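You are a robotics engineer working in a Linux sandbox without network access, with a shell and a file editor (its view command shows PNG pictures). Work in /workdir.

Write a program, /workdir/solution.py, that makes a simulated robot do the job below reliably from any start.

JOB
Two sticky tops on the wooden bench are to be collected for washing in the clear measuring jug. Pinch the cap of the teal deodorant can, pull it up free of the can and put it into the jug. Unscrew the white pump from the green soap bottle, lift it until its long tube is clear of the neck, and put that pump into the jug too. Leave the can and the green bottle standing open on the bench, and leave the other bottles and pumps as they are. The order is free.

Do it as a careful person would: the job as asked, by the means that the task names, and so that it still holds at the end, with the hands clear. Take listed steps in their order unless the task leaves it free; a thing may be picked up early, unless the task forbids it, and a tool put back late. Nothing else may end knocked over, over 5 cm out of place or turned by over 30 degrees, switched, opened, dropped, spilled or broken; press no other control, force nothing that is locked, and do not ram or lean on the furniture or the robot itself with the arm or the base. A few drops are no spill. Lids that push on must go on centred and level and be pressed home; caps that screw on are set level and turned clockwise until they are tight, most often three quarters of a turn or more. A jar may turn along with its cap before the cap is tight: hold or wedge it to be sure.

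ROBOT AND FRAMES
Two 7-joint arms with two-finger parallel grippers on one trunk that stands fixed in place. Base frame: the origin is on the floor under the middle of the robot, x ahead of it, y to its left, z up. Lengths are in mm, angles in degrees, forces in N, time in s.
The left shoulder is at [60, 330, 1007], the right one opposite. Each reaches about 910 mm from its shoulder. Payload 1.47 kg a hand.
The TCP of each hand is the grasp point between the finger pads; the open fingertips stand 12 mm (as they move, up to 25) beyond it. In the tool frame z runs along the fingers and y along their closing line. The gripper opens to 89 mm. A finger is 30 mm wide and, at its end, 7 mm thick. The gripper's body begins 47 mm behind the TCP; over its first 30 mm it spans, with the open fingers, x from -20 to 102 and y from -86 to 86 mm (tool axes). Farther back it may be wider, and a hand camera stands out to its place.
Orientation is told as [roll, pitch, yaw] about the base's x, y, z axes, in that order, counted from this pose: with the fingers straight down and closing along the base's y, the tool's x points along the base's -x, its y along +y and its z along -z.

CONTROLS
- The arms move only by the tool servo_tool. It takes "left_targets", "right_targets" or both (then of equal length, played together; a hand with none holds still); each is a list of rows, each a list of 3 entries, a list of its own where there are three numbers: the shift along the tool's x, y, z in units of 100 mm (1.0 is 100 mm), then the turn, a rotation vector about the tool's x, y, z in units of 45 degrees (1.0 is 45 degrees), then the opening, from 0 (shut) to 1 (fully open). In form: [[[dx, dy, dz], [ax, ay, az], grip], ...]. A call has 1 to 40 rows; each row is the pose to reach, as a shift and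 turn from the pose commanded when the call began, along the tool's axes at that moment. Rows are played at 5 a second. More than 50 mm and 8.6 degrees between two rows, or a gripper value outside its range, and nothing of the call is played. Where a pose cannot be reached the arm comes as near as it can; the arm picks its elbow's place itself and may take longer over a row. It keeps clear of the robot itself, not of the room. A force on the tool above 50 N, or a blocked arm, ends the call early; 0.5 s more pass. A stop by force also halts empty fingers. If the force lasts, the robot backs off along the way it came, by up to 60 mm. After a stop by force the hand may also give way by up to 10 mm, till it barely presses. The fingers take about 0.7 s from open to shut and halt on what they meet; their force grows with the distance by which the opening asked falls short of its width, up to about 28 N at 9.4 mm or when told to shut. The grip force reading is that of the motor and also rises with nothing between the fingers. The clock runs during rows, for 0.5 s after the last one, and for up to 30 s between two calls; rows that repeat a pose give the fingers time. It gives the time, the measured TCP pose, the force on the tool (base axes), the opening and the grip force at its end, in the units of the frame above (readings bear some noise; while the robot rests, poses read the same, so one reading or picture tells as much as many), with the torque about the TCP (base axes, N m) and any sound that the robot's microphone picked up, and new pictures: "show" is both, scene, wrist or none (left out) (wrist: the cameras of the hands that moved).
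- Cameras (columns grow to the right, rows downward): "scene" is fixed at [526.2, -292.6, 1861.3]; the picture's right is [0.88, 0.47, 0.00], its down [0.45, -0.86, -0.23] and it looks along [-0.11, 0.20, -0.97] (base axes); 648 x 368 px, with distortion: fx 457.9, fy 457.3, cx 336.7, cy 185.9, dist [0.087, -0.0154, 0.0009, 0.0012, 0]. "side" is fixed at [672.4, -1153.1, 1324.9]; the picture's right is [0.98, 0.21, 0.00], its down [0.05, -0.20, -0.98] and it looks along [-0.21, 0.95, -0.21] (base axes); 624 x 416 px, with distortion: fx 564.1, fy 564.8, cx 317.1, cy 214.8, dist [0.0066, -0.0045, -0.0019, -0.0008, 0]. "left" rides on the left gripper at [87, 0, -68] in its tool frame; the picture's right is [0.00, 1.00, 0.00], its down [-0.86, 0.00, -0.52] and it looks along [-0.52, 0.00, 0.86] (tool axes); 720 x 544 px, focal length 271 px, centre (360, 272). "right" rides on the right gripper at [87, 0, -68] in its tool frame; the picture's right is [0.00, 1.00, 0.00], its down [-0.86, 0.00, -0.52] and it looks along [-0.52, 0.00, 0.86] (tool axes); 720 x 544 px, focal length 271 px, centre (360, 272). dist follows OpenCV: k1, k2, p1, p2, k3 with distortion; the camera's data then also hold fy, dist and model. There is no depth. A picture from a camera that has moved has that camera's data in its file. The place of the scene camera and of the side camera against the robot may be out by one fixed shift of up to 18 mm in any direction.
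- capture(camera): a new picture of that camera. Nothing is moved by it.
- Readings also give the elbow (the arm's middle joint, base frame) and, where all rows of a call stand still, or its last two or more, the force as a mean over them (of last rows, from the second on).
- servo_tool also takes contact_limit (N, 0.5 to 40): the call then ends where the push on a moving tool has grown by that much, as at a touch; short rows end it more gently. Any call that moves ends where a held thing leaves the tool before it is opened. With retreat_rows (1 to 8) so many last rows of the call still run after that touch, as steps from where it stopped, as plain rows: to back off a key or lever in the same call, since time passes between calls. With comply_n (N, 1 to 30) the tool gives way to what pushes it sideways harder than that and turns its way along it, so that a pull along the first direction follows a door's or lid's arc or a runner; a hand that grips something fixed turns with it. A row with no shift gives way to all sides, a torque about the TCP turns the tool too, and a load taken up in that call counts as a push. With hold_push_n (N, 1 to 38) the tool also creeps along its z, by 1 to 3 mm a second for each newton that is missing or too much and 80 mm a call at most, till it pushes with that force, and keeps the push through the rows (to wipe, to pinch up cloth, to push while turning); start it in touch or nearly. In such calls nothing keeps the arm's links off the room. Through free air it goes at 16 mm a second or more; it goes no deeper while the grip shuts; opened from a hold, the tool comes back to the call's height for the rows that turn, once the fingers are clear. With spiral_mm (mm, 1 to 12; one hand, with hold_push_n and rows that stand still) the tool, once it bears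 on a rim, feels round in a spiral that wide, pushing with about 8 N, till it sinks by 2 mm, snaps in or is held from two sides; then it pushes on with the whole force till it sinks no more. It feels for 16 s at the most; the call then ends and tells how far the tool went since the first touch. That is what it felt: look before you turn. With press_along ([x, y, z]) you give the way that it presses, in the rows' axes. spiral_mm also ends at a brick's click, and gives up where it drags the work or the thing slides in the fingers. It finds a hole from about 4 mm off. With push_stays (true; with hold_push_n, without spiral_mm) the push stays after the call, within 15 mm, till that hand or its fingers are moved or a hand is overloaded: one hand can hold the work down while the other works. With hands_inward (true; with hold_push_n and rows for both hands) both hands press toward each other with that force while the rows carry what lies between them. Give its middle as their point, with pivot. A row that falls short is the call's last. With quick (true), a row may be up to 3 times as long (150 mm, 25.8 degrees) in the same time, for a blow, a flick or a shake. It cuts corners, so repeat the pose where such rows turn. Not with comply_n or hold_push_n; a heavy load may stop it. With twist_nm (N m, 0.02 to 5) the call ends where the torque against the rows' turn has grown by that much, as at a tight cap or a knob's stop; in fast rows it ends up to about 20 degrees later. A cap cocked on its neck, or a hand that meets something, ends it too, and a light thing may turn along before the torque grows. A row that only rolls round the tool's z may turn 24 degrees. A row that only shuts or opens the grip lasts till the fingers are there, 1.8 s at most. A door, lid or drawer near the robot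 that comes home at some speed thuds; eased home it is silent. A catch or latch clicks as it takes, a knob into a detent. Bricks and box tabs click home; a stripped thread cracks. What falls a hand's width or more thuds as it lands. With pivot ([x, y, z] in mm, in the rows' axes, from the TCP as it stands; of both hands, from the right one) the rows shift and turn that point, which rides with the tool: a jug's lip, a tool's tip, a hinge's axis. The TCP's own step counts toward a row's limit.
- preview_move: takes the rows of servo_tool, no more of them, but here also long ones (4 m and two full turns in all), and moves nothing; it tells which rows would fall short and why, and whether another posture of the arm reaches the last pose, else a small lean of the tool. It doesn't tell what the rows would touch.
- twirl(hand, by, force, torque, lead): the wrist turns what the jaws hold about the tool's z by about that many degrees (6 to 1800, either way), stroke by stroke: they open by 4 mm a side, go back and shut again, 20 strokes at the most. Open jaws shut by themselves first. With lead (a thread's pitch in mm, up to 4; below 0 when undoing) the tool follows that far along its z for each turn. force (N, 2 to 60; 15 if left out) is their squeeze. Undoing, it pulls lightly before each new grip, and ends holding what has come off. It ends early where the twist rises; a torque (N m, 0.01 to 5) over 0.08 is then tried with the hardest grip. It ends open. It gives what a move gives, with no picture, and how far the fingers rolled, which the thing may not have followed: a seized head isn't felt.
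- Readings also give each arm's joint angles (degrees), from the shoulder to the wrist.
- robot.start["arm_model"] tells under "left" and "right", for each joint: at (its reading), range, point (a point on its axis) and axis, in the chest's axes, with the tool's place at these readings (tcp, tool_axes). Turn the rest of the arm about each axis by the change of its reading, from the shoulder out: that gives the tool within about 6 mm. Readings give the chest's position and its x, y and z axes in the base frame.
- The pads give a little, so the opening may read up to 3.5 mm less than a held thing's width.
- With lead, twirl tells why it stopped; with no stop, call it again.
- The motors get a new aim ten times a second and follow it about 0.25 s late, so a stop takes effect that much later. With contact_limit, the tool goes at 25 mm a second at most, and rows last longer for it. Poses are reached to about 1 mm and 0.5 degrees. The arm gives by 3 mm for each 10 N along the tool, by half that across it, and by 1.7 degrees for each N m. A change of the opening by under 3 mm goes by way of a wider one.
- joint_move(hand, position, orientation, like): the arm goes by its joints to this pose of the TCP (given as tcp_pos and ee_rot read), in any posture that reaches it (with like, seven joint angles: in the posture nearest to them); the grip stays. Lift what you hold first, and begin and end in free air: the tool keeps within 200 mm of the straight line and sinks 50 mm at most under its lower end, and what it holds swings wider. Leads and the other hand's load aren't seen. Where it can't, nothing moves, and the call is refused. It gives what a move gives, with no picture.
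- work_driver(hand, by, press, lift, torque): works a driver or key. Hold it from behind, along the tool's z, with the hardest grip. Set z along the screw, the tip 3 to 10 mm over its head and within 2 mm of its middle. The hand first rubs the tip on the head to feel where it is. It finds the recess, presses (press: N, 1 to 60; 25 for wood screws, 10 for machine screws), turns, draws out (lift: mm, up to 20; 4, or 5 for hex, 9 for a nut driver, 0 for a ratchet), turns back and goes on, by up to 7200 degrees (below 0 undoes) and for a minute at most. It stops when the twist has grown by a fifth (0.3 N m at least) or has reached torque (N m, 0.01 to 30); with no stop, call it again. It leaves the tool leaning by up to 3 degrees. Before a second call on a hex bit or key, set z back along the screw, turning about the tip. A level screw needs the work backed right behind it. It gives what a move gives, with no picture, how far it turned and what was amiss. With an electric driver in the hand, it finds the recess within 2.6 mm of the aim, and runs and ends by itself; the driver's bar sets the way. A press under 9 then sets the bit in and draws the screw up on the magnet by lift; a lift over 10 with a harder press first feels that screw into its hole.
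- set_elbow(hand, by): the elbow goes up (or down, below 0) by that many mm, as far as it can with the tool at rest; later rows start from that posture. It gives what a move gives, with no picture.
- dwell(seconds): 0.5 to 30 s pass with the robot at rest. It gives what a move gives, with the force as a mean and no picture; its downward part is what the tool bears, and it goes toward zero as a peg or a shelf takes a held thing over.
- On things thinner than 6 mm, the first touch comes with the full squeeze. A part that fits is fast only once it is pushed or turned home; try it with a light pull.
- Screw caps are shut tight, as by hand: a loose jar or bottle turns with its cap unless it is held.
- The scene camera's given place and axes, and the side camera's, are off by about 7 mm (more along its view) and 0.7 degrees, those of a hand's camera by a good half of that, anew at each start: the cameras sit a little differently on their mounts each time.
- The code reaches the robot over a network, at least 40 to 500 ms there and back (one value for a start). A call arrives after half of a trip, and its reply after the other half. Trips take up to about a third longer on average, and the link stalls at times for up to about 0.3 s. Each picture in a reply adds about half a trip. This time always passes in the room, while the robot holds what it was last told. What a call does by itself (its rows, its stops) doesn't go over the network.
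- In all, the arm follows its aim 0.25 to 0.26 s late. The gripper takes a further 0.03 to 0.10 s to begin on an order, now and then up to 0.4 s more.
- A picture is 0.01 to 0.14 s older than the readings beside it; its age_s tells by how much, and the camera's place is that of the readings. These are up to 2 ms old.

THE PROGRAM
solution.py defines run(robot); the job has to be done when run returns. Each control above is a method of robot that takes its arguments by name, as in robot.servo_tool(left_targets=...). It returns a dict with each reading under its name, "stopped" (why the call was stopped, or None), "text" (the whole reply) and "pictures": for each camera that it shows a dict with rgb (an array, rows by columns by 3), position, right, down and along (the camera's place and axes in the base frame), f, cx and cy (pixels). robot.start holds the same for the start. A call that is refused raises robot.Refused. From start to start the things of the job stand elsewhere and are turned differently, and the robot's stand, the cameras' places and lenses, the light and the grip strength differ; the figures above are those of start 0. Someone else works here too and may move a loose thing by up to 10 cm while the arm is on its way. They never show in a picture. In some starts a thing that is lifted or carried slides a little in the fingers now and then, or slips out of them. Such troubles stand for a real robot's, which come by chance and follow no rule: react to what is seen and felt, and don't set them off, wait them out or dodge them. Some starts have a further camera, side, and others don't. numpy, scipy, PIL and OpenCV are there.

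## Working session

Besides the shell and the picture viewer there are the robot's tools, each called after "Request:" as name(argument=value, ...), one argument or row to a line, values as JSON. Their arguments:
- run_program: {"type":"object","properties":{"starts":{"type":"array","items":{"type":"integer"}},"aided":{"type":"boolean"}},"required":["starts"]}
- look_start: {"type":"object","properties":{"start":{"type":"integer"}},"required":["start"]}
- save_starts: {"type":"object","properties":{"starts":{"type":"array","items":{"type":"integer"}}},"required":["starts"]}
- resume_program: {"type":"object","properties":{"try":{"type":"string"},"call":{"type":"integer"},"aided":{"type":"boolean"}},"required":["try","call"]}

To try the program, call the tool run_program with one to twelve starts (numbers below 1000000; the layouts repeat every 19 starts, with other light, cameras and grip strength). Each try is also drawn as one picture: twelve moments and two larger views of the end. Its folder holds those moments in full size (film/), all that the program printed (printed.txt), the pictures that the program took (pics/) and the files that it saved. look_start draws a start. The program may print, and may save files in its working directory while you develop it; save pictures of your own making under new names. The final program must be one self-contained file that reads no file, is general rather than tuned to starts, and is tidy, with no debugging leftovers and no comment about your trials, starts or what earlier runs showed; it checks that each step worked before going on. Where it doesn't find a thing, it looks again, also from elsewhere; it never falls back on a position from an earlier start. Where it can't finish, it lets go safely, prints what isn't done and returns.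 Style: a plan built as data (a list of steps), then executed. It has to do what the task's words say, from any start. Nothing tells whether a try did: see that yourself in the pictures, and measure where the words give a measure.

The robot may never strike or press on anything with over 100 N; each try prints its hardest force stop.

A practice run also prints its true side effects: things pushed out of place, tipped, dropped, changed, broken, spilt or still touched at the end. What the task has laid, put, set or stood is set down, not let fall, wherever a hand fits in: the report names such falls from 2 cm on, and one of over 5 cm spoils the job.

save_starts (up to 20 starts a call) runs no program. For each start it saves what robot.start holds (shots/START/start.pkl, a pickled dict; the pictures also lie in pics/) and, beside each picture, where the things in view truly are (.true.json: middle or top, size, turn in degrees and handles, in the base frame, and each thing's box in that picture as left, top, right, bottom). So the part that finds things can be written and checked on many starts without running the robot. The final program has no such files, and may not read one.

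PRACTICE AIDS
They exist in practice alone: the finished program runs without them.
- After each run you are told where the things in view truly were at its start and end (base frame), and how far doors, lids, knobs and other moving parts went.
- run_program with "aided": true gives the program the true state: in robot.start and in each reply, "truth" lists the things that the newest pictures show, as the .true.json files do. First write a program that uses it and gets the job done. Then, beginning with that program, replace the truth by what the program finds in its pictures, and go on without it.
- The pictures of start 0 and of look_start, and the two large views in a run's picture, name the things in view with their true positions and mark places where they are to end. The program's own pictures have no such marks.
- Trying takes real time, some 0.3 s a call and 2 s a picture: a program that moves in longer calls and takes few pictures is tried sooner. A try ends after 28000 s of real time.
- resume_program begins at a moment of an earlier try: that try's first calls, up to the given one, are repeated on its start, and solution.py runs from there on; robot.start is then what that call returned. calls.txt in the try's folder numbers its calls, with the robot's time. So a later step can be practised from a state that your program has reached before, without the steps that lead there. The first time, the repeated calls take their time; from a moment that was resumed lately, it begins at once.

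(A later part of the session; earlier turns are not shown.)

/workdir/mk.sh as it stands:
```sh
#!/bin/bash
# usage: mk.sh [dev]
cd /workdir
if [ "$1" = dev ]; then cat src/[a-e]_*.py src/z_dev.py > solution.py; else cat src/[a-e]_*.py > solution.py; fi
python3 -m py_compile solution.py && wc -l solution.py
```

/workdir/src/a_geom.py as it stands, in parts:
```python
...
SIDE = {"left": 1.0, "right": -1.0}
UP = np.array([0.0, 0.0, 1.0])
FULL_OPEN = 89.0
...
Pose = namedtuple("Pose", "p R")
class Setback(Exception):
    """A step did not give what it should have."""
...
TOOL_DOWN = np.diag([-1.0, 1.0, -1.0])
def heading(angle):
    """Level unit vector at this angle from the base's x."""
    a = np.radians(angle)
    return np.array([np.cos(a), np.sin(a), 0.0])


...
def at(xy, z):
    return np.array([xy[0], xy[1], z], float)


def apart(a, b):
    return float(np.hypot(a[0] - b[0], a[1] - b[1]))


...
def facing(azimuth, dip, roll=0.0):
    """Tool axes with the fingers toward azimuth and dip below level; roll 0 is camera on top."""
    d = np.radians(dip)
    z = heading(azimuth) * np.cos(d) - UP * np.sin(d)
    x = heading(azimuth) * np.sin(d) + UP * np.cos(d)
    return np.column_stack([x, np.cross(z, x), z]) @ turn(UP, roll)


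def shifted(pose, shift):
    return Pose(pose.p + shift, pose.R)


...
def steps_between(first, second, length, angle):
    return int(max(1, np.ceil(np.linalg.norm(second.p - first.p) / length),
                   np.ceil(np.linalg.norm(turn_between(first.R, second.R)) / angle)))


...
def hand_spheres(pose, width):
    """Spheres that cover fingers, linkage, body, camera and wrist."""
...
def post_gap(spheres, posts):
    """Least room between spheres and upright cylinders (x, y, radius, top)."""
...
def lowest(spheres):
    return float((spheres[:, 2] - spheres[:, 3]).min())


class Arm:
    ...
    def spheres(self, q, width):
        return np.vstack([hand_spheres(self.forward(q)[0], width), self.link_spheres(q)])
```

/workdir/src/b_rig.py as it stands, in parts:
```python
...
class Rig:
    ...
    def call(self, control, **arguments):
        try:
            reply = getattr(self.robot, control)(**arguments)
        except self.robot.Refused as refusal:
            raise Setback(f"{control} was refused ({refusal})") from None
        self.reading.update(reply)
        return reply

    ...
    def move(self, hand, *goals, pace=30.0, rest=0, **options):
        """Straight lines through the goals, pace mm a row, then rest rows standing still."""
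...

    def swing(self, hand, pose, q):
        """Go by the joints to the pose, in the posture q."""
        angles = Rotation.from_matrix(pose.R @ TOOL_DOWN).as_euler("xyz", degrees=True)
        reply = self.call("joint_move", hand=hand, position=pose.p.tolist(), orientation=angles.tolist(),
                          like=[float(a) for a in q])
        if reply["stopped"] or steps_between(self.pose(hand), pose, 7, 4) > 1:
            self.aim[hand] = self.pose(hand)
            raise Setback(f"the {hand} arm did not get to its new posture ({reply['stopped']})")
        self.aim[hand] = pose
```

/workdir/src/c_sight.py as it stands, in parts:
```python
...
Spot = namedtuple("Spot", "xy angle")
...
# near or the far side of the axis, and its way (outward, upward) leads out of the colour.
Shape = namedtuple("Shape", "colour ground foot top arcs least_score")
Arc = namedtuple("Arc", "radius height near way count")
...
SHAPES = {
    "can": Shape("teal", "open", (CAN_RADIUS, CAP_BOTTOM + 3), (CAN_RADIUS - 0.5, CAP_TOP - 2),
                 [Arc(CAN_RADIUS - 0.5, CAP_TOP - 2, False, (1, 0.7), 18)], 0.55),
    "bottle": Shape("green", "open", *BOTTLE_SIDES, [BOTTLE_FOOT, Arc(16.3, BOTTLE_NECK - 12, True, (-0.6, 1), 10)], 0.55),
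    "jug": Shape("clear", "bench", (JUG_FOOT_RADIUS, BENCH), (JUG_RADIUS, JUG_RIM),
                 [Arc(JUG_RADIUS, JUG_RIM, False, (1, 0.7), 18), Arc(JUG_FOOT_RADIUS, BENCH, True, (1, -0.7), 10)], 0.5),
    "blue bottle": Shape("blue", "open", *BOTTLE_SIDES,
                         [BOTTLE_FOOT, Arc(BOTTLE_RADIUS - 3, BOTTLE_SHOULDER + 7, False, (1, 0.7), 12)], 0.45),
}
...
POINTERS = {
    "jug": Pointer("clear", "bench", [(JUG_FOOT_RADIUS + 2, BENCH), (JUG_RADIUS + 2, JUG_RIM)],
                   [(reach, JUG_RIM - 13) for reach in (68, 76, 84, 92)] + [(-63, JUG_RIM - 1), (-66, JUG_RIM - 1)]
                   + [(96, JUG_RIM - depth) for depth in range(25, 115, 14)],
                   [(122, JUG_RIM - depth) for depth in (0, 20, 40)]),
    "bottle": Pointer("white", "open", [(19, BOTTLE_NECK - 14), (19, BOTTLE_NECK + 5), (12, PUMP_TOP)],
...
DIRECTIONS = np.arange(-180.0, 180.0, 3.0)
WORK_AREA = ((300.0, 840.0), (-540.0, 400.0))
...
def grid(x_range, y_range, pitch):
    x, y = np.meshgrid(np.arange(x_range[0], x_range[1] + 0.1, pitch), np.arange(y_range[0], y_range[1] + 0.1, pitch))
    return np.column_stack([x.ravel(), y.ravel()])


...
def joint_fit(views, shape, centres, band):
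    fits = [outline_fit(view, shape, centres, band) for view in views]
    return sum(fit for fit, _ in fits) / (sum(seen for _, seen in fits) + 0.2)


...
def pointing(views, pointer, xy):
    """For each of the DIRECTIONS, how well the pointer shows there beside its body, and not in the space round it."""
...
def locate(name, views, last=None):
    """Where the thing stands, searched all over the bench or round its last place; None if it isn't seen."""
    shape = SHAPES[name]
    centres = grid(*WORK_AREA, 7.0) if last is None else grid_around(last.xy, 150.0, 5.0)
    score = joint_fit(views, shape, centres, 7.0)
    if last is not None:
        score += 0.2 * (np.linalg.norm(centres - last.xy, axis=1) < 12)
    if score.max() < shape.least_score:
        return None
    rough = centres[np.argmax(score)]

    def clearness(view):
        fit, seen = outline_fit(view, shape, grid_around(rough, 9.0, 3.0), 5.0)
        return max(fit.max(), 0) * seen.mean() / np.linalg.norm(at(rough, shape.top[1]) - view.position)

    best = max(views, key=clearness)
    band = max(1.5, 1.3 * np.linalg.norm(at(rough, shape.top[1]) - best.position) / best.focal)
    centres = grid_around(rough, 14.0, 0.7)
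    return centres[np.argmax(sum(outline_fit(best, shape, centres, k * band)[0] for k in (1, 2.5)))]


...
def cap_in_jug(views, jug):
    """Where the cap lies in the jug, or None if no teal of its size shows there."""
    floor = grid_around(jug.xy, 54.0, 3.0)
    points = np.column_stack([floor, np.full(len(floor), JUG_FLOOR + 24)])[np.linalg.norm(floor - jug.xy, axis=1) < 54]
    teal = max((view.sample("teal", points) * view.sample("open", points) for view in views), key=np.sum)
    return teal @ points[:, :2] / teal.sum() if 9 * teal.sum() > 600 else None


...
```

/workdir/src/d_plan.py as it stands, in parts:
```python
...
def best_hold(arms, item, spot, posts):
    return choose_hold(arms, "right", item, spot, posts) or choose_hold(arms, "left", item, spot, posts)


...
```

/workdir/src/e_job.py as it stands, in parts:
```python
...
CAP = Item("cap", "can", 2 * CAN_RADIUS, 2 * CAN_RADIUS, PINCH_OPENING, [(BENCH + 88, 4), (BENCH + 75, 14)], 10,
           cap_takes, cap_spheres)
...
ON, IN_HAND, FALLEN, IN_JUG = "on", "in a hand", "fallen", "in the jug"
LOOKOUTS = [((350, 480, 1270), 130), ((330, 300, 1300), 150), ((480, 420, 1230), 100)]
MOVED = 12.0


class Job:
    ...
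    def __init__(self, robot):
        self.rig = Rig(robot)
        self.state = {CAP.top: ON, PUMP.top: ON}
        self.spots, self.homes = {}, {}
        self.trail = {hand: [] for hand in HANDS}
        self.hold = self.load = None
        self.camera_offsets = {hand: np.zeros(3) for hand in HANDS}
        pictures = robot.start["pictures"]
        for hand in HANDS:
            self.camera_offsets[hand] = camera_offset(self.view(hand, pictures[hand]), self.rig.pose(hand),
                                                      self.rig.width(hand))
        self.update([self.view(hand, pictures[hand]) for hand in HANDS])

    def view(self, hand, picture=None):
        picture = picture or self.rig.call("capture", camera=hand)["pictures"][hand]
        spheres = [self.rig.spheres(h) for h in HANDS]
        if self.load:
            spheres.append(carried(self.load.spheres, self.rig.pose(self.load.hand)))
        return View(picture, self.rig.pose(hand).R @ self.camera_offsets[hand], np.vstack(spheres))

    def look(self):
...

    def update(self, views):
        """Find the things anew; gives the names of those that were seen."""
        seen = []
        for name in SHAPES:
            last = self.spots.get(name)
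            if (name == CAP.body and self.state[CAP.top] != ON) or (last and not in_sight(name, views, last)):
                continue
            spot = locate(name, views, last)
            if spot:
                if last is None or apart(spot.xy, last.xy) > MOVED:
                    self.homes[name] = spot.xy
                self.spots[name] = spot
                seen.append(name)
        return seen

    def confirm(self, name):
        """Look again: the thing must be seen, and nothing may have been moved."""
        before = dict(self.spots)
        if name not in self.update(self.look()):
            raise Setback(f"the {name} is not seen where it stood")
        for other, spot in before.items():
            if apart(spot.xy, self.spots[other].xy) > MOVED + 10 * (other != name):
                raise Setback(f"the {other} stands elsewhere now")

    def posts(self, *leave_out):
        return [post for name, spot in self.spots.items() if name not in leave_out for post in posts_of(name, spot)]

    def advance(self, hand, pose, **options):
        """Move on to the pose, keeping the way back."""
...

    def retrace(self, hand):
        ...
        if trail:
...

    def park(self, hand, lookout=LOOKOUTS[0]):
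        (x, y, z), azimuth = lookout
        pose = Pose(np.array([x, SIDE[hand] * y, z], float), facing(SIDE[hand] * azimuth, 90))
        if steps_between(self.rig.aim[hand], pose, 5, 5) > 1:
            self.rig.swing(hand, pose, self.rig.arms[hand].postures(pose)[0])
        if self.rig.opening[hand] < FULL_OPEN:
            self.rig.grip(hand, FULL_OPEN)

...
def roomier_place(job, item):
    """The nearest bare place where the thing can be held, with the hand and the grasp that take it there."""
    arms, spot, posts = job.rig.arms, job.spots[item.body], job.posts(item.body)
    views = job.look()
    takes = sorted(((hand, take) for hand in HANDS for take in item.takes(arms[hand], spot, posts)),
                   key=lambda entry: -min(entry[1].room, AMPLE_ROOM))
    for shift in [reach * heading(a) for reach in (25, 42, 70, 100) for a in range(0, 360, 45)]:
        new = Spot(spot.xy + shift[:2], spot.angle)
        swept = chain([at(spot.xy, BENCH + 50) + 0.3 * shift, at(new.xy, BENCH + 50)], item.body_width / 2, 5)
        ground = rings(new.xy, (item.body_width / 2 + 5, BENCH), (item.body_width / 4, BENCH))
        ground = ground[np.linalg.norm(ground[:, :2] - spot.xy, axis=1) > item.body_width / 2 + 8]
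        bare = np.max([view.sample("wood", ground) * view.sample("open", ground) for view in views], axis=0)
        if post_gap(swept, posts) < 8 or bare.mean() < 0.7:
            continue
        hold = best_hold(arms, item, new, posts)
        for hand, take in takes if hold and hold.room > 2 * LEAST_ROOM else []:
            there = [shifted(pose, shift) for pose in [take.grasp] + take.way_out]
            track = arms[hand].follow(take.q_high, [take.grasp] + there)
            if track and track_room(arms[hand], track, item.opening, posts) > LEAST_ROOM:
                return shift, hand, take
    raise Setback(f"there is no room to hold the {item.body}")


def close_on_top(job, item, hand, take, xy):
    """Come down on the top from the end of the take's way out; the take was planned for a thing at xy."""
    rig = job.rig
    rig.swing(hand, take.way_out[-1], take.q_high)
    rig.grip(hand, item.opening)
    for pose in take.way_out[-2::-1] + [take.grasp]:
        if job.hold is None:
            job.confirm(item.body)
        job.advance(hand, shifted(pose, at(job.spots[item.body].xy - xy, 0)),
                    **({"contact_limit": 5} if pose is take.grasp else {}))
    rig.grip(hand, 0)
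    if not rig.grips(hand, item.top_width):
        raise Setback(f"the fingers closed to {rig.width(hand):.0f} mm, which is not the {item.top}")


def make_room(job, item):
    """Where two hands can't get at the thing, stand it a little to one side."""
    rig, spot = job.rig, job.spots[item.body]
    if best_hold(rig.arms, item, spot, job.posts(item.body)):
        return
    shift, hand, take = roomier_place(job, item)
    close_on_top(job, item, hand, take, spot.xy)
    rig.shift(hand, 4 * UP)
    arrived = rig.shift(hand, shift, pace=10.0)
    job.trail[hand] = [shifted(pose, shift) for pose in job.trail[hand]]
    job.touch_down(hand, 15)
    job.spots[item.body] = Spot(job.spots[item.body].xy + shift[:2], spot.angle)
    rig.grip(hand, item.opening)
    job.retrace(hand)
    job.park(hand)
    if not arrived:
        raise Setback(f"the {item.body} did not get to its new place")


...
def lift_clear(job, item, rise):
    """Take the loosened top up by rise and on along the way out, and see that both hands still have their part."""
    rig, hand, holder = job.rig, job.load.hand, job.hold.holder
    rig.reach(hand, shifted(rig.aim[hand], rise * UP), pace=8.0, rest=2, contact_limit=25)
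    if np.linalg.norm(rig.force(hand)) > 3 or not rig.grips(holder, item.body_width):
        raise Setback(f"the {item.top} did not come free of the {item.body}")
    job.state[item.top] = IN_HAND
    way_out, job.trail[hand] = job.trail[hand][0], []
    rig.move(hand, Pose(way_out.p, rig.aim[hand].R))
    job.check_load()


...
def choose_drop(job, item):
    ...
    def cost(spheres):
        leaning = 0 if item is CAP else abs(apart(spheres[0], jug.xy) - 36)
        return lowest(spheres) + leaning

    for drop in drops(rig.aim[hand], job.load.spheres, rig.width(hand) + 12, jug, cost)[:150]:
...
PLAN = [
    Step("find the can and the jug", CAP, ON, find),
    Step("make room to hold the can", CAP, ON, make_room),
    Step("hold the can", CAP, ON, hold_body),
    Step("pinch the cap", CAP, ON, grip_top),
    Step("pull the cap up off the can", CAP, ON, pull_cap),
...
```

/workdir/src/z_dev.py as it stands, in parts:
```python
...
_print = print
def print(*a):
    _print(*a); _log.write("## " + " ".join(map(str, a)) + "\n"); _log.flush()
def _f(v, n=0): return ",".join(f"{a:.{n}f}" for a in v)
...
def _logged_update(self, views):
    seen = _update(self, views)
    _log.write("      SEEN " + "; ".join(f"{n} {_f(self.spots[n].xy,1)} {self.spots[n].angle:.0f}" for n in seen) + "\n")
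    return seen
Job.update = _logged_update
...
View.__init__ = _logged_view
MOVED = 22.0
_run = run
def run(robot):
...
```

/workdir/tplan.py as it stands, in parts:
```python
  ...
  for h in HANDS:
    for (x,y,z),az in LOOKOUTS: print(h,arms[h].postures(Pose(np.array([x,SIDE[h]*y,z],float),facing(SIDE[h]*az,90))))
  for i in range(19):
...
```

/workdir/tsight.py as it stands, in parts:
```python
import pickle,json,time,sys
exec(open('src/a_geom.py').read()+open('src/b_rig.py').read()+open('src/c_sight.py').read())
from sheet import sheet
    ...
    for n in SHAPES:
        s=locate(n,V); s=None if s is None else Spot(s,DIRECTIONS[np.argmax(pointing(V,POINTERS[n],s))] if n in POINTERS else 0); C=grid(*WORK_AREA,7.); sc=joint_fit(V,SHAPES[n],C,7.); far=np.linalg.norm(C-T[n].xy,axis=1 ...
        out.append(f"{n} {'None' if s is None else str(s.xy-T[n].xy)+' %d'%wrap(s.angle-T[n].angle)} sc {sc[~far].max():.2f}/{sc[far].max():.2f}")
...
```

View /workdir/v/a.png

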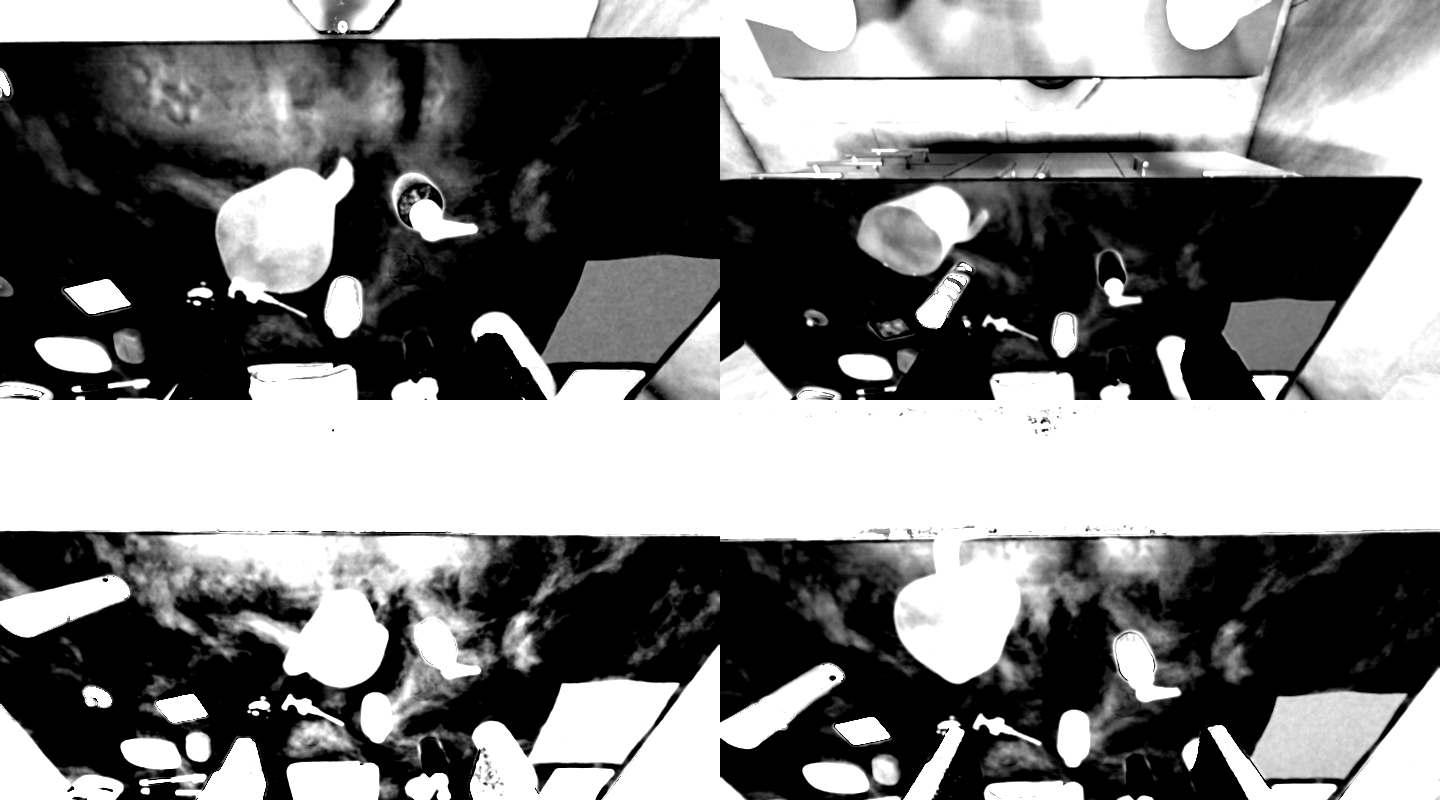

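```bash
cd /workdir && python3 - <<'E'
p='src/c_sight.py'; s=open(p).read()
s=s.replace('"colour ground foot top arcs least_score"','"colour ground foot top arcs least_score reach"')
s=s.replace('18)], 0.55),','18)], 0.55, 900),').replace('10)], 0.55),','10)], 0.55, 800),').replace('10)], 0.5),','10)], 0.45, 740),').replace('12)], 0.45),','12)], 0.45, 850),')
s=s.replace('''    score = joint_fit(views, shape, centres, 7.0)
    if last''','''    centres = centres[np.linalg.norm(centres, axis=1) < shape.reach]
    score = joint_fit(views, shape, centres, 7.0)
    if last''')
open(p,'w').write(s)
p='tsight.py'; s=open(p).read()
s=s.replace("C=grid(*WORK_AREA,7.);","C=grid(*WORK_AREA,7.); C=C[np.hypot(*C.T)<SHAPES[n].reach];")
open(p,'w').write(s)

p='src/e_job.py'; s=open(p).read()
s=s.replace('''LOOKOUTS = [((350, 480, 1270), 130), ((330, 300, 1300), 150), ((480, 420, 1230), 100)]
MOVED = 12.0
''','''# Places of the left hand for looking at the bench: position, side that the camera is on, dip. The right mirrors them.
LOOKOUTS = [((370, 460, 1270), 125, 112), ((330, 220, 1290), 155, 105), ((520, 420, 1230), 95, 112)]
MOVED = 15.0
''')
s=s.replace('''        self.spots, self.homes = {}, {}
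''','''        self.spots, self.homes, self.pointings = {}, {}, {}
        self.cap_place = None
''')
s=s.replace('''            spot = locate(name, views, last)
            if spot:
                if last is None or apart(spot.xy, last.xy) > MOVED:
                    self.homes[name] = spot.xy
                self.spots[name] = spot
                seen.append(name)
        return seen
''','''            xy = locate(name, views, last)
            if xy is None:
                continue
            if last is None or apart(xy, last.xy) > MOVED:
                self.homes[name], self.pointings[name] = xy, np.zeros(len(DIRECTIONS))
            if name in POINTERS:
                self.pointings[name] += pointing(views, POINTERS[name], xy)
            self.spots[name] = Spot(xy, DIRECTIONS[np.argmax(self.pointings[name])])
            seen.append(name)
        if "jug" in seen and self.state[CAP.top] == IN_JUG:
            steep = [view for view in views if apart(view.position, self.spots["jug"].xy) < 160]
            self.cap_place = cap_in_jug(steep, self.spots["jug"]) if steep else self.cap_place
        return seen
''')
s=s.replace("MOVED + 10 * (other != name)","(MOVED if other == name else 2 * MOVED)")
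s=s.replace('''        (x, y, z), azimuth = lookout
        pose = Pose(np.array([x, SIDE[hand] * y, z], float), facing(SIDE[hand] * azimuth, 90))''','''        (x, y, z), azimuth, dip = lookout
        pose = Pose(np.array([x, SIDE[hand] * y, z], float), facing(SIDE[hand] * azimuth, dip))''')
s=s.replace('''        leaning = 0 if item is CAP else abs(apart(spheres[0], jug.xy) - 36)
        return lowest(spheres) + leaning
''','''        if item is CAP:
            return lowest(spheres)
        crowding = 0 if job.cap_place is None else max(0, 55 - apart(spheres[0], job.cap_place))
        return lowest(spheres) + abs(apart(spheres[0], jug.xy) - 36) + 2 * crowding
''')
s=s.replace('''    job.retrace(hand)
    job.look()
''','''    job.retrace(hand)
    job.update(job.look())
''')
s=s.replace('''    way_out, job.trail[hand] = job.trail[hand][0], []
    rig.move(hand, Pose(way_out.p, rig.aim[hand].R))
''','''    take, job.trail[hand] = job.hold.take, []
    end = take.way_out[-1].p + at(rig.aim[hand].p - take.grasp.p, 0)
    rig.move(hand, Pose(end, rig.aim[hand].R))
''')
open(p,'w').write(s)
p='src/z_dev.py'; s=open(p).read()
s=s.replace("MOVED = 22.0\n","").replace('''for n in seen) + "\\n")''','''for n in seen) + (f" cap {_f(self.cap_place)}" if self.cap_place is not None else "") + "\\n")''')
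open(p,'w').write(s)
p='tplan.py'; s=open(p).read()
s=s.replace("for (x,y,z),az in LOOKOUTS","for (x,y,z),az,dip in LOOKOUTS").replace("facing(SIDE[h]*az,90)","facing(SIDE[h]*az,dip)")
open(p,'w').write(s)
E
python3 tsight.py | sed 's/ sc / /g; s/blue bottle/blue/' | cut -d'|' -f3 | paste - - -; python3 tplan.py | head -3; ./mk.sh dev
```

```text
 jug [-4.6  4. ] -3 0.61/0.31 	 jug [0.5 2.7] 1 0.66/0.35 	 jug [-0.8 -0.3] 2 0.71/0.44 
 jug [-0.3  2.5] -1 0.70/0.41 	 jug [1.5 1.9] 1 0.68/0.38 	 jug [-0.7 -0.2] -1 0.69/0.35 
 jug [ 2.5 -5.2] -3 0.65/0.30 	 jug [1.9 2.1] 2 0.63/0.34 	 jug [-3.2  1.9] 0 0.63/0.23 
 jug [ 1.8 -2.3] 0 0.58/0.25 	 jug [-1.6 -2.1] 5 0.69/0.27 	 jug [-0.8  2.8] -1 0.66/0.29 
 jug [ 1.  -1.6] 0 0.64/0.28 	 jug [-2.1 -5.2] 2 0.53/0.40 	 jug [ 0.3 -0.8] -4 0.61/0.28 
 jug [-1.1  0.9] -3 0.58/0.43 	 jug [-0.9 -0.9] 1 0.59/0.29 	 jug [-1.4  0.9] 6 0.64/0.32 
 jug [-0.2  0.5] 0 0.71/0.28 		
left [array([-41., -18.,   0.,  87.,  24., 112.,  93.])]
left [array([ -1., -34.,  10.,  95.,  10., 104., 167.])]
left [array([-20.,  12.,  -4.,  60.,  24., 114.,  79.])]
1209 solution.py
```

```bash
cd /workdir && python3 - <<'E'
p='src/z_dev.py'; s=open(p).read()
s=s.replace('''    _print(*a); _log''','''    if a[0] not in [step.text for step in PLAN]: _print(str(a[0])[:130])
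    _log''')
open(p,'w').write(s)
E
./mk.sh dev
```

```text
1210 solution.py
```

Request:
run_program(
  starts=[2,3,4,5,6,7,8,17],
  aided=true,
)

```text
start 2: the program ran to its end; ended at 262 s after 140 calls; force stops 0; side effects: none; picture: runs/008_start2/film.png
truly, at the start (base frame, mm): deodorant can middle [355.0, -203.0, 927.0], turned 7.0 degrees; lid middle [355.0, -203.0, 994.0], turned 7.0 degrees; measuring jug middle [457.0, -67.0, 922.0], turned -98.0 degrees; soap bottle middle [500.0, 230.0, 906.0], turned 90.0 degrees; soap pump middle [500.0, 230.0, 915.0], turned 90.0 degrees; soap pump head middle [500.0, 237.0, 990.0], slid to -0.0 (shut 0.0, open 12.0)
truly, at the end (base frame, mm): deodorant can middle [357.0, -203.0, 927.0], turned 7.0 degrees; lid middle [459.0, -32.0, 875.0], turned -3.0 degrees; measuring jug middle [457.0, -67.0, 922.0], turned -98.0 degrees; soap bottle middle [499.0, 230.0, 906.0], turned 90.0 degrees; soap pump middle [457.0, -73.0, 906.0], turned 85.0 degrees; bottle cap middle [760.0, 410.0, 1048.0], turned -100.0 degrees
truly, parts that move: soap pump head slides from 0 (shut) to 12 (open) mm: -0 at the start, -0 to -0 on the way, -0 at the end; top drawer chest drawer slides from 0 (shut) to 575 (open) mm: 0 at the start, 0 to 0 on the way, 0 at the end; pump sleeve turns from 0 (shut) to 360 (open) degrees: -0 at the start, -0 to -0 on the way, 0 at the end; cleaning cupboard drawer slides from 0 (shut) to 575 (open) mm: 0 at the start, 0 to 0 on the way, 0 at the end
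{'cap': 'in the jug', 'pump': 'in the jug'}

start 3: the program ran to its end; ended at 208 s after 124 calls; force stops 0; side effects: none; picture: runs/008_start3/film.png
truly, at the start (base frame, mm): deodorant can middle [696.0, -231.0, 927.0], turned -125.0 degrees; lid middle [696.0, -231.0, 994.0], turned -125.0 degrees; measuring jug middle [502.0, 32.0, 922.0], turned 64.0 degrees; soap bottle middle [500.0, 180.0, 906.0], turned 90.0 degrees; soap pump middle [500.0, 180.0, 915.0], turned 90.0 degrees; soap pump head middle [500.0, 187.0, 990.0], slid to -0.0 (shut 0.0, open 12.0); soap bottle middle [670.0, 80.0, 906.0], turned -90.0 degrees
truly, at the end (base frame, mm): deodorant can middle [695.0, -230.0, 927.0], turned -125.0 degrees; lid middle [510.0, 3.0, 878.0], turned -138.0 degrees; measuring jug middle [502.0, 32.0, 922.0], turned 64.0 degrees; soap bottle middle [500.0, 180.0, 906.0], turned 91.0 degrees; soap pump middle [489.0, 24.0, 897.0], turned 98.0 degrees
truly, parts that move: soap pump head slides from 0 (shut) to 12 (open) mm: -0 at the start, -0 to -0 on the way, -0 at the end; pump sleeve turns from 0 (shut) to 360 (open) degrees: -0 at the start, -0 to -0 on the way, 0 at the end
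{'cap': 'in the jug', 'pump': 'in the jug'}

start 4: the program ran to its end; ended at 284 s after 149 calls; force stops 0; side effects: none; picture: runs/008_start4/film.png
truly, at the start (base frame, mm): deodorant can middle [575.0, -356.0, 927.0], turned 56.0 degrees; lid middle [575.0, -356.0, 994.0], turned 56.0 degrees; measuring jug middle [411.0, -206.0, 922.0], turned 5.0 degrees; soap bottle middle [500.0, 180.0, 906.0], turned 90.0 degrees; soap pump middle [500.0, 180.0, 915.0], turned 90.0 degrees; soap pump head middle [500.0, 187.0, 990.0], slid to -0.0 (shut 0.0, open 12.0)
truly, at the end (base frame, mm): deodorant can middle [576.0, -355.0, 927.0], turned 55.0 degrees; lid middle [389.0, -221.0, 878.0], turned 25.0 degrees; measuring jug middle [411.0, -206.0, 922.0], turned 5.0 degrees; soap bottle middle [501.0, 180.0, 906.0], turned 90.0 degrees; soap pump middle [403.0, -201.0, 896.0], turned -16.0 degrees; soap pump head middle [360.0, -200.0, 959.0], slid to -0.0 (shut 0.0, open 12.0)
truly, parts that move: soap pump head slides from 0 (shut) to 12 (open) mm: -0 at the start, -0 to -0 on the way, -0 at the end; second drawer chest drawer slides from 0 (shut) to 575 (open) mm: 0 at the start, 0 to 0 on the way, 0 at the end; cleaning cupboard drawer slides from 0 (shut) to 575 (open) mm: 0 at the start, 0 to 0 on the way, 0 at the end; pump sleeve turns from 0 (shut) to 360 (open) degrees: -0 at the start, -0 to -0 on the way, 0 at the end; pump sleeve turns from 0 (shut) to 360 (open) degrees: 0 at the start, 0 to 0 on the way, 0 at the end; pump sleeve turns from 0 (shut) to 360 (open) degrees: -0 at the start, -0 to -0 on the way, -0 at the end
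Setback: joint_move was refused (it found no way there; nothing moved).
{'cap': 'in the jug', 'pump': 'in the jug'}

start 5: the program ran to its end; ended at 229 s after 133 calls; force stops 0; side effects: none; picture: runs/008_start5/film.png
truly, at the start (base frame, mm): deodorant can middle [528.0, -364.0, 927.0], turned -40.0 degrees; lid middle [528.0, -364.0, 994.0], turned -40.0 degrees; measuring jug middle [527.0, -129.0, 922.0], turned 22.0 degrees; soap bottle middle [500.0, 230.0, 906.0], turned 90.0 degrees; soap pump middle [500.0, 230.0, 915.0], turned 90.0 degrees; soap pump head middle [500.0, 237.0, 990.0], slid to -0.0 (shut 0.0, open 12.0)
truly, at the end (base frame, mm): deodorant can middle [526.0, -364.0, 927.0], turned -40.0 degrees; lid middle [511.0, -116.0, 875.0], turned -63.0 degrees; measuring jug middle [527.0, -128.0, 922.0], turned 22.0 degrees; soap bottle middle [501.0, 230.0, 906.0], turned 89.0 degrees; soap pump middle [512.0, -142.0, 897.0], turned -38.0 degrees; bottle cap middle [760.0, 410.0, 1048.0], turned -100.0 degrees
truly, parts that move: soap pump head slides from 0 (shut) to 12 (open) mm: -0 at the start, -0 to -0 on the way, -0 at the end; second drawer chest drawer slides from 0 (shut) to 575 (open) mm: 0 at the start, 0 to 0 on the way, 0 at the end; pump sleeve turns from 0 (shut) to 360 (open) degrees: 0 at the start, 0 to 0 on the way, 0 at the end
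{'cap': 'in the jug', 'pump': 'in the jug'}

start 6: the program ran to its end; ended at 260 s after 167 calls; force stops 0; side effects: none; picture: runs/008_start6/film.png
truly, at the start (base frame, mm): deodorant can middle [510.0, -109.0, 927.0], turned 72.0 degrees; lid middle [510.0, -109.0, 994.0], turned 72.0 degrees; measuring jug middle [443.0, 51.0, 922.0], turned 93.0 degrees; soap bottle middle [550.0, 180.0, 906.0], turned 90.0 degrees; soap pump middle [550.0, 180.0, 915.0], turned 90.0 degrees; soap pump head middle [550.0, 187.0, 990.0], slid to -0.0 (shut 0.0, open 12.0)
truly, at the end (base frame, mm): deodorant can middle [509.0, -108.0, 927.0], turned 72.0 degrees; lid middle [426.0, 50.0, 875.0], turned 91.0 degrees; measuring jug middle [443.0, 51.0, 922.0], turned 93.0 degrees; soap bottle middle [570.0, 199.0, 906.0], turned 88.0 degrees; soap pump middle [452.0, 40.0, 896.0], turned 149.0 degrees
truly, parts that move: soap pump head slides from 0 (shut) to 12 (open) mm: -0 at the start, -0 to -0 on the way, -0 at the end; top drawer chest drawer slides from 0 (shut) to 575 (open) mm: 0 at the start, 0 to 0 on the way, 0 at the end; pump sleeve turns from 0 (shut) to 360 (open) degrees: 0 at the start, 0 to 0 on the way, 0 at the end; cleaning cupboard drawer slides from 0 (shut) to 575 (open) mm: 0 at the start, 0 to 0 on the way, 0 at the end
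{'cap': 'in the jug', 'pump': 'in the jug'}

start 7: the program ran to its end; ended at 218 s after 139 calls; force stops 0; side effects: none; picture: runs/008_start7/film.png
truly, at the start (base frame, mm): deodorant can middle [390.0, -227.0, 927.0], turned 27.0 degrees; lid middle [390.0, -227.0, 994.0], turned 27.0 degrees; measuring jug middle [430.0, -87.0, 922.0], turned 160.0 degrees; soap bottle middle [500.0, 130.0, 906.0], turned 90.0 degrees; soap pump middle [500.0, 130.0, 915.0], turned 90.0 degrees; soap pump head middle [500.0, 137.0, 990.0], slid to -0.0 (shut 0.0, open 12.0)
truly, at the end (base frame, mm): deodorant can middle [387.0, -225.0, 927.0], turned 27.0 degrees; lid middle [443.0, -70.0, 875.0], turned 11.0 degrees; measuring jug middle [430.0, -87.0, 922.0], turned 160.0 degrees; soap bottle middle [500.0, 130.0, 906.0], turned 90.0 degrees; soap pump middle [444.0, -114.0, 907.0], turned 74.0 degrees
truly, parts that move: soap pump head slides from 0 (shut) to 12 (open) mm: -0 at the start, -0 to -0 on the way, -0 at the end; pump sleeve turns from 0 (shut) to 360 (open) degrees: 0 at the start, 0 to 0 on the way, 0 at the end; pump sleeve turns from 0 (shut) to 360 (open) degrees: 0 at the start, 0 to 0 on the way, 0 at the end; pump sleeve turns from 0 (shut) to 360 (open) degrees: -0 at the start, -0 to -0 on the way, -0 at the end; pump sleeve turns from 0 (shut) to 360 (open) degrees: 0 at the start, 0 to 0 on the way, 0 at the end; pump sleeve turns from 0 (shut) to 360 (open) degrees: 0 at the start, 0 to 0 on the way, 0 at the end
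{'cap': 'in the jug', 'pump': 'in the jug'}

start 8: the program ran to its end; ended at 222 s after 143 calls; force stops 0; side effects: none; picture: runs/008_start8/film.png
truly, at the start (base frame, mm): deodorant can middle [721.0, -203.0, 927.0], turned 84.0 degrees; lid middle [721.0, -203.0, 994.0], turned 84.0 degrees; measuring jug middle [546.0, -143.0, 922.0], turned 93.0 degrees; soap bottle middle [500.0, 180.0, 906.0], turned 90.0 degrees; soap pump middle [500.0, 180.0, 915.0], turned 90.0 degrees; soap pump head middle [500.0, 187.0, 990.0], slid to -0.0 (shut 0.0, open 12.0)
truly, at the end (base frame, mm): deodorant can middle [719.0, -202.0, 927.0], turned 85.0 degrees; lid middle [541.0, -145.0, 875.0], turned 58.0 degrees; measuring jug middle [546.0, -143.0, 922.0], turned 93.0 degrees; soap bottle middle [500.0, 181.0, 906.0], turned 91.0 degrees; soap pump middle [550.0, -167.0, 899.0], turned -53.0 degrees
truly, parts that move: soap pump head slides from 0 (shut) to 12 (open) mm: -0 at the start, -0 to -0 on the way, -0 at the end; pump sleeve turns from 0 (shut) to 360 (open) degrees: -0 at the start, -0 to 0.2 on the way, 0.2 at the end; pump sleeve turns from 0 (shut) to 360 (open) degrees: 0 at the start, 0 to 0 on the way, 0 at the end; pump sleeve turns from 0 (shut) to 360 (open) degrees: -0 at the start, -0 to -0 on the way, -0 at the end
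Setback: the blue bottle stands elsewhere now.
Setback: the blue bottle stands elsewhere now.
{'cap': 'in the jug', 'pump': 'in the jug'}

start 17: the program ran to its end; ended at 249 s after 150 calls; force stops 0; side effects: none; picture: runs/008_start17/film.png
truly, at the start (base frame, mm): deodorant can middle [612.0, -409.0, 927.0], turned 56.0 degrees; lid middle [612.0, -409.0, 994.0], turned 56.0 degrees; measuring jug middle [511.0, -17.0, 922.0], turned 153.0 degrees; soap bottle middle [550.0, 130.0, 906.0], turned 90.0 degrees; soap pump middle [550.0, 130.0, 915.0], turned 90.0 degrees; soap pump head middle [550.0, 137.0, 990.0], slid to -0.0 (shut 0.0, open 12.0)
truly, at the end (base frame, mm): deodorant can middle [612.0, -384.0, 927.0], turned 55.0 degrees; lid middle [527.0, -35.0, 875.0], turned 63.0 degrees; measuring jug middle [511.0, -17.0, 922.0], turned 153.0 degrees; soap bottle middle [550.0, 129.0, 906.0], turned 90.0 degrees; soap pump middle [520.0, -12.0, 899.0], turned 28.0 degrees
truly, parts that move: soap pump head slides from 0 (shut) to 12 (open) mm: -0 at the start, -0 to -0 on the way, -0 at the end; top drawer chest drawer slides from 0 (shut) to 575 (open) mm: 0 at the start, 0 to 0 on the way, 0 at the end; pump sleeve turns from 0 (shut) to 360 (open) degrees: 0 at the start, 0 to 0 on the way, 0 at the end; second drawer chest drawer slides from 0 (shut) to 575 (open) mm: 0 at the start, 0 to 0 on the way, 0 at the end; cleaning cupboard drawer slides from 0 (shut) to 575 (open) mm: 0 at the start, 0 to 0 on the way, 0 at the end
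Setback: there is no room to hold the can.
{'cap': 'in the jug', 'pump': 'in the jug'}
```

```bash
cd /workdir; cat > lg.sh <<'E'
#!/bin/bash
# lg.sh run 'from' 'to'
sed -n "/$2/,/${3:-NOPE}/p" runs/$1/log.txt | grep -v capture | sed 's/ M [^ ]* / /; s/servo //; s/stopped in row/STOP/; s/: the force on the tool changed.*/ force/; s/blue bottle/blue/' | cut -c1-${4:-140}
E
chmod +x lg.sh; for r in runs/008*; do echo "$r: $(grep -c 'stopped in' $r/log.txt) stops; $(grep -o "heard: [^']*" $r/log.txt | tr '\n' ' ')"; grep 'stopped\|fell\|short' $r/log.txt | cut -d' ' -f1,4,6 | tr '\n' ';'; echo; done; grep -B6 -A3 Setback runs/008_start4/log.txt | cut -c1-160;  grep "SEEN\|Setback" runs/008_start8/log.txt | cut -c1-140 | head -20; ./lg.sh 008_start17 'make room to hold the can' 'pinch the cap'
```

```text
runs/008_start17: 3 stops; heard: pop 
18 r 614.5,-384.7,1009.7;47 l 608.8,-382.1,939.9;133 r 540.7,130.6,909.8;
runs/008_start2: 2 stops; heard: pop 
29 r 357.2,-202.4,938.3;123 r 495.1,227.7,910.3;
runs/008_start3: 2 stops; heard: pop 
30 r 694.9,-233.4,940.2;107 r 488.6,182.5,908.6;
runs/008_start4: 3 stops; heard: pop 
26 r 576.0,-364.2,927.8;130 r 491.6,174.6,909.1;141 l 405.6,-202.3,970.2;
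runs/008_start5: 2 stops; heard: pop 
28 r 526.1,-362.7,925.8;116 r 492.0,224.1,908.0;
runs/008_start6: 3 stops; heard: pop 
29 r 508.4,-110.8,937.3;62 l 579.4,210.8,974.6;150 r 562.6,202.3,909.6;
runs/008_start7: 2 stops; heard: pop 
28 r 385.8,-228.0,940.3;122 r 489.9,126.1,910.1;
runs/008_start8: 2 stops; heard: pop 
29 r 718.6,-206.7,937.1;121 r 492.4,177.7,907.7;
      TRUE soap pump 503,178,1071 yaw 89.0 tilt 0
## leave the bottle standing
129 t241 servo l p 502.9,179.2,1133.8 r 0,0,-84 F 0.3,-0.9,-0.7 M 0.00,0.01,-0.01 w 31.1 q 8,-0,10,90,0,90,115 | 1,-0,0 w 57.7 
130 t242 servo r p 491.6,174.6,909.1 r 2,86,-148 F 0.6,-0.4,0.3 M -0.01,-0.01,0.02 w 57.7 q 54,27,3,120,-147,58,161 | 1,0,-0 w 31.1 ["stopped in row 3 (right ha
131 t244 servo r p 491.6,174.6,909.1 r 2,86,-148 F -0.6,0.6,-0.1 M 0.00,-0.02,0.01 w 88.8 q 54,27,3,120,-147,58,161 | -0,0,-0 w 31.1 
132 t247 servo r p 447.5,146.8,1133.5 r 2,86,-148 F 0.6,0.7,-0.1 M 0.02,0.00,0.00 w 88.8 q 51,-4,5,122,-129,35,137 | -0,0,-1 w 31.1 
## Setback: joint_move was refused (it found no way there; nothing moved).
133 t252 joint r p 369.7,-460.2,1270.7 r -0,-22,55 F 0.0,-0.2,-0.7 M 0.02,0.02,-0.01 w 88.8 q -40,-18,-1,87,23,111,93 | 0,-0,-0 w 31.1 
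## leave the bottle standing
## put the pump into the jug
      SEEN can 714.4,-199.8 -180; bottle 507.2,179.6 102; jug 543.6,-155.7 93; blue bottle 668.9,80.9 -180
      SEEN can 713.1,-206.2 -180; bottle 503.5,173.3 102; jug 542.9,-161.4 93; blue bottle 681.5,67.6 -180
      SEEN can 723.0,-201.2 -180; bottle 504.2,172.7 102; jug 550.0,-167.7 93; blue bottle 675.1,88.1 -180
      SEEN can 722.2,-201.9 -180; bottle 504.2,172.7 102; jug 550.0,-167.6 93; blue bottle 671.6,87.9 -180
      SEEN can 721.5,-197.9 -180; bottle 503.5,180.4 102; jug 549.3,-166.1 93; blue bottle 674.4,86.3 -180
      SEEN can 721.5,-197.4 -180; bottle 504.3,178.8 105; jug 549.2,-165.9 93; blue bottle 677.8,64.4 -180
      SEEN bottle 495.0,174.5 102; jug 543.5,-161.0 93; blue bottle 673.5,88.4 -180
      SEEN bottle 495.0,173.9 102; jug 547.0,-161.1 93
      SEEN bottle 495.0,174.7 90; jug 546.3,-158.2 96; blue bottle 676.3,108.2 -180 cap 547,-145
      SEEN bottle 504.2,172.7 102; jug 543.5,-161.0 96; blue bottle 684.0,112.2 -180 cap 547,-145
      SEEN bottle 504.9,179.8 99; jug 549.2,-163.8 93; blue bottle 681.8,66.5 -180 cap 547,-145
## Setback: the blue bottle stands elsewhere now.
      SEEN bottle 504.1,172.8 102; jug 543.5,-160.9 93; blue bottle 681.6,66.6 -180 cap 547,-145
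      SEEN bottle 505.5,179.9 99; jug 549.2,-163.7 93; blue bottle 681.5,66.7 -180 cap 547,-145
      SEEN bottle 504.8,180.6 99; jug 552.8,-170.9 93; blue bottle 677.2,75.9 -180 cap 547,-145
      SEEN bottle 503.3,181.3 99; jug 549.9,-167.3 93; blue bottle 696.2,75.9 -180 cap 547,-145
      SEEN bottle 503.3,181.3 96; jug 550.6,-168.0 93; blue bottle 696.0,73.1 -180 cap 547,-145
      SEEN bottle 501.6,176.8 96; jug 543.4,-161.6 93 cap 547,-145
      SEEN bottle 495.9,176.1 96; jug 546.3,-159.4 93; blue bottle 689.6,118.1 -180 cap 536,-156
## Setback: the blue bottle stands elsewhere now.
## make room to hold the can
7 t20 joint r p 611.3,-407.7,1119.5 r -0,0,172 F -0.5,-1.2,-0.5 w 88.9 q -9,19,1,68,-0,93,0 | 0,0,-0 w 88.8 
      TRUE soap pump 742,-91,866 yaw -30.0 tilt 90
8 t23 r p 611.1,-408.0,1119.5 r -0,0,172 F 0.0,0.5,0.0 w 69.9 q -9,18,1,68,-0,93,0 | 0,0,0 w 88.8 
      SEEN can 613.0,-410.6 -180; bottle 553.5,127.8 87; jug 529.1,-25.6 150; blue 730.4,21.9 -180
11 t25 r p 613.1,-411.0,1055.7 r -0,0,172 F 0.3,-0.6,1.2 w 69.9 q -9,16,1,82,0,82,-0 | -0,1,0 w 88.8 
      SEEN can 613.7,-409.8 -180; bottle 553.5,127.7 87; jug 528.4,-25.7 153; blue 729.7,21.9 -180
14 t28 r p 614.0,-410.0,1010.1 r -0,0,172 F 0.7,-0.4,-0.4 w 69.9 q -9,16,1,89,0,74,-0 | 0,0,-0 w 88.8 
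15 t30 r p 613.8,-409.7,1009.7 r -0,0,172 F -0.5,-0.2,-1.0 w 48.1 q -9,16,1,89,0,74,-0 | 0,0,0 w 88.8 
16 t31 r p 614.7,-410.3,1013.2 r -0,0,172 F 0.5,0.0,-1.4 w 48.1 q -9,16,1,88,0,75,-0 | -1,-0,-0 w 88.8 
      TRUE deodorant can 613,-410,931 yaw 56.0 tilt 0
      TRUE lid 613,-410,998 yaw 56.0 tilt 0
17 t32 r p 614.1,-384.8,1013.4 r -0,0,172 F -1.0,0.9,-0.4 w 48.1 q -7,16,2,90,-0,75,2 | 0,-0,-0 w 88.8 
      TRUE deodorant can 612,-384,931 yaw 56.0 tilt 0
      TRUE lid 612,-385,998 yaw 56.0 tilt 0
18 t34 r p 614.5,-384.7,1009.7 r -0,0,172 F -0.5,0.6,0.3 w 48.1 q -7,16,2,90,-0,74,3 | 0,-0,1 w 88.8 ["STOP 5 (right hand) force
      TRUE deodorant can 613,-384,927 yaw 56.0 tilt 0
      TRUE lid 613,-384,994 yaw 56.0 tilt 0
19 t36 r p 614.5,-384.7,1009.7 r -0,0,172 F -0.2,0.3,0.0 w 69.8 q -7,16,2,90,-0,74,3 | 0,0,0 w 88.8 
20 t38 r p 611.4,-383.1,1120.1 r 0,-0,172 F 0.2,-0.4,-0.4 w 69.8 q -7,18,2,68,-1,94,3 | 0,1,-1 w 88.8 
21 t40 joint r p 370.2,-460.2,1270.7 r 0,-22,55 F 0.0,0.3,-0.5 w 69.8 q -38,-18,-2,86,23,111,94 | -0,-0,-0 w 88.8 
22 t42 r p 370.1,-460.0,1269.6 r 0,-22,55 F 0.2,-0.4,0.9 w 88.8 q -38,-18,-2,87,23,111,94 | -0,1,0 w 88.8 
## hold the can
## Setback: there is no room to hold the can.
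## find the can and the jug
      SEEN can 611.6,-384.1 -180; bottle 553.4,127.8 87; jug 523.5,-25.6 150; blue 725.4,36.8 -180
## make room to hold the can
## hold the can
25 t50 joint l p 558.5,-354.4,1134.4 r -0,86,150 F -0.9,-0.2,0.5 w 88.8 q 55,45,4,58,-108,30,109 | 0,-0,0 w 88.8 
      SEEN can 613.7,-384.1 -180
28 t52 l p 560.2,-353.8,1077.4 r 2,86,152 F -0.5,0.9,0.5 w 88.8 q 56,47,2,62,-116,32,120 | 0,1,1 w 88.8 
      SEEN can 612.3,-383.4 -180
31 t54 l p 559.3,-353.5,938.0 r 0,86,151 F 0.0,-0.5,-0.5 w 88.8 q 58,57,1,65,-130,39,138 | 1,-0,-0 w 88.8 
      TRUE soap bottle 720,30,906 yaw -90.0 tilt 0
      SEEN can 618.7,-387.6 -180; jug 526.3,-24.2 150; blue 726.1,37.5 -180
34 t58 l p 608.5,-381.5,940.3 r 2,86,152 F -0.4,0.6,-0.8 w 88.8 q 53,78,7,28,-119,29,117 | 0,-0,-0 w 88.8 
      SEEN can 615.2,-385.4 -180; jug 529.2,-21.3 150; blue 726.1,37.5 -180
37 t61 l p 609.2,-382.2,940.1 r -0,86,150 F 0.5,0.1,0.1 w 47.1 q 53,80,8,26,-119,29,116 | 0,1,1 w 88.8 
## pinch the cap
```

```bash
cd /workdir && python3 - <<'E'
p='src/e_job.py'; s=open(p).read()
a=s.index('    def confirm('); b=s.index('    def posts(')
s=s[:a]+'''    def confirm(self, name):
        """Look again: the thing must be seen, and still stand where it stood."""
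        before = self.spots[name]
        if name not in self.update(self.look()):
            raise Setback(f"the {name} is not seen where it stood")
        if apart(before.xy, self.spots[name].xy) > MOVED:
            raise Setback(f"the {name} stands elsewhere now")

'''+s[b:]
s=s.replace('''        job.confirm(item.body)
        job.advance(hand, shifted(pose, at(job.spots[item.body].xy - hold.xy, 0)),
                    **({"contact_limit": 6} if pose is hold.grasp else {}))
''','''        job.confirm(item.body)
        goal = shifted(pose, at(job.spots[item.body].xy - hold.xy, 0))
        if post_gap(hand_spheres(goal, FULL_OPEN), job.posts(item.body)) < -2:
            raise Setback(f"something stands in the way to the {item.body}")
        job.advance(hand, goal, **({"contact_limit": 6} if pose is hold.grasp else {}))
''')
s=s.replace('''    for shift in [reach * heading(a) for reach in (25, 42, 70, 100) for a in range(0, 360, 45)]:
        new = Spot(spot.xy + shift[:2], spot.angle)
''','''    for reach, way in [(reach, heading(a)) for reach in (30, 44, 70, 100) for a in range(0, 360, 45)]:
        shift = reach * way
        new, short = (Spot(spot.xy + share * way[:2], spot.angle) for share in (reach, reach - 12))
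''')
s=s.replace('''        hold = best_hold(arms, item, new, posts)
''','''        hold = best_hold(arms, item, short, posts) and best_hold(arms, item, new, posts)
''')
open(p,'w').write(s)
p='src/b_rig.py'; s=open(p).read()
a=s.index('    def swing(')
s=s[:a]+'''    def swing(self, hand, pose, q, tries=4):
        """Go by the joints to the pose, in the posture q; the robot's search for a way may take several goes."""
        angles = Rotation.from_matrix(pose.R @ TOOL_DOWN).as_euler("xyz", degrees=True)
        try:
            reply = self.call("joint_move", hand=hand, position=pose.p.tolist(), orientation=angles.tolist(),
                              like=[float(a) for a in q])
        except Setback:
            if tries == 1:
                raise
            self.shift(hand, 15 * UP)
            return self.swing(hand, pose, q, tries - 1)
        if reply["stopped"] or steps_between(self.pose(hand), pose, 7, 4) > 1:
            self.aim[hand] = self.pose(hand)
            raise Setback(f"the {hand} arm did not get to its new posture ({reply['stopped']})")
        self.aim[hand] = pose
'''
open(p,'w').write(s)
E
./mk.sh dev
```

```text
1217 solution.py
```

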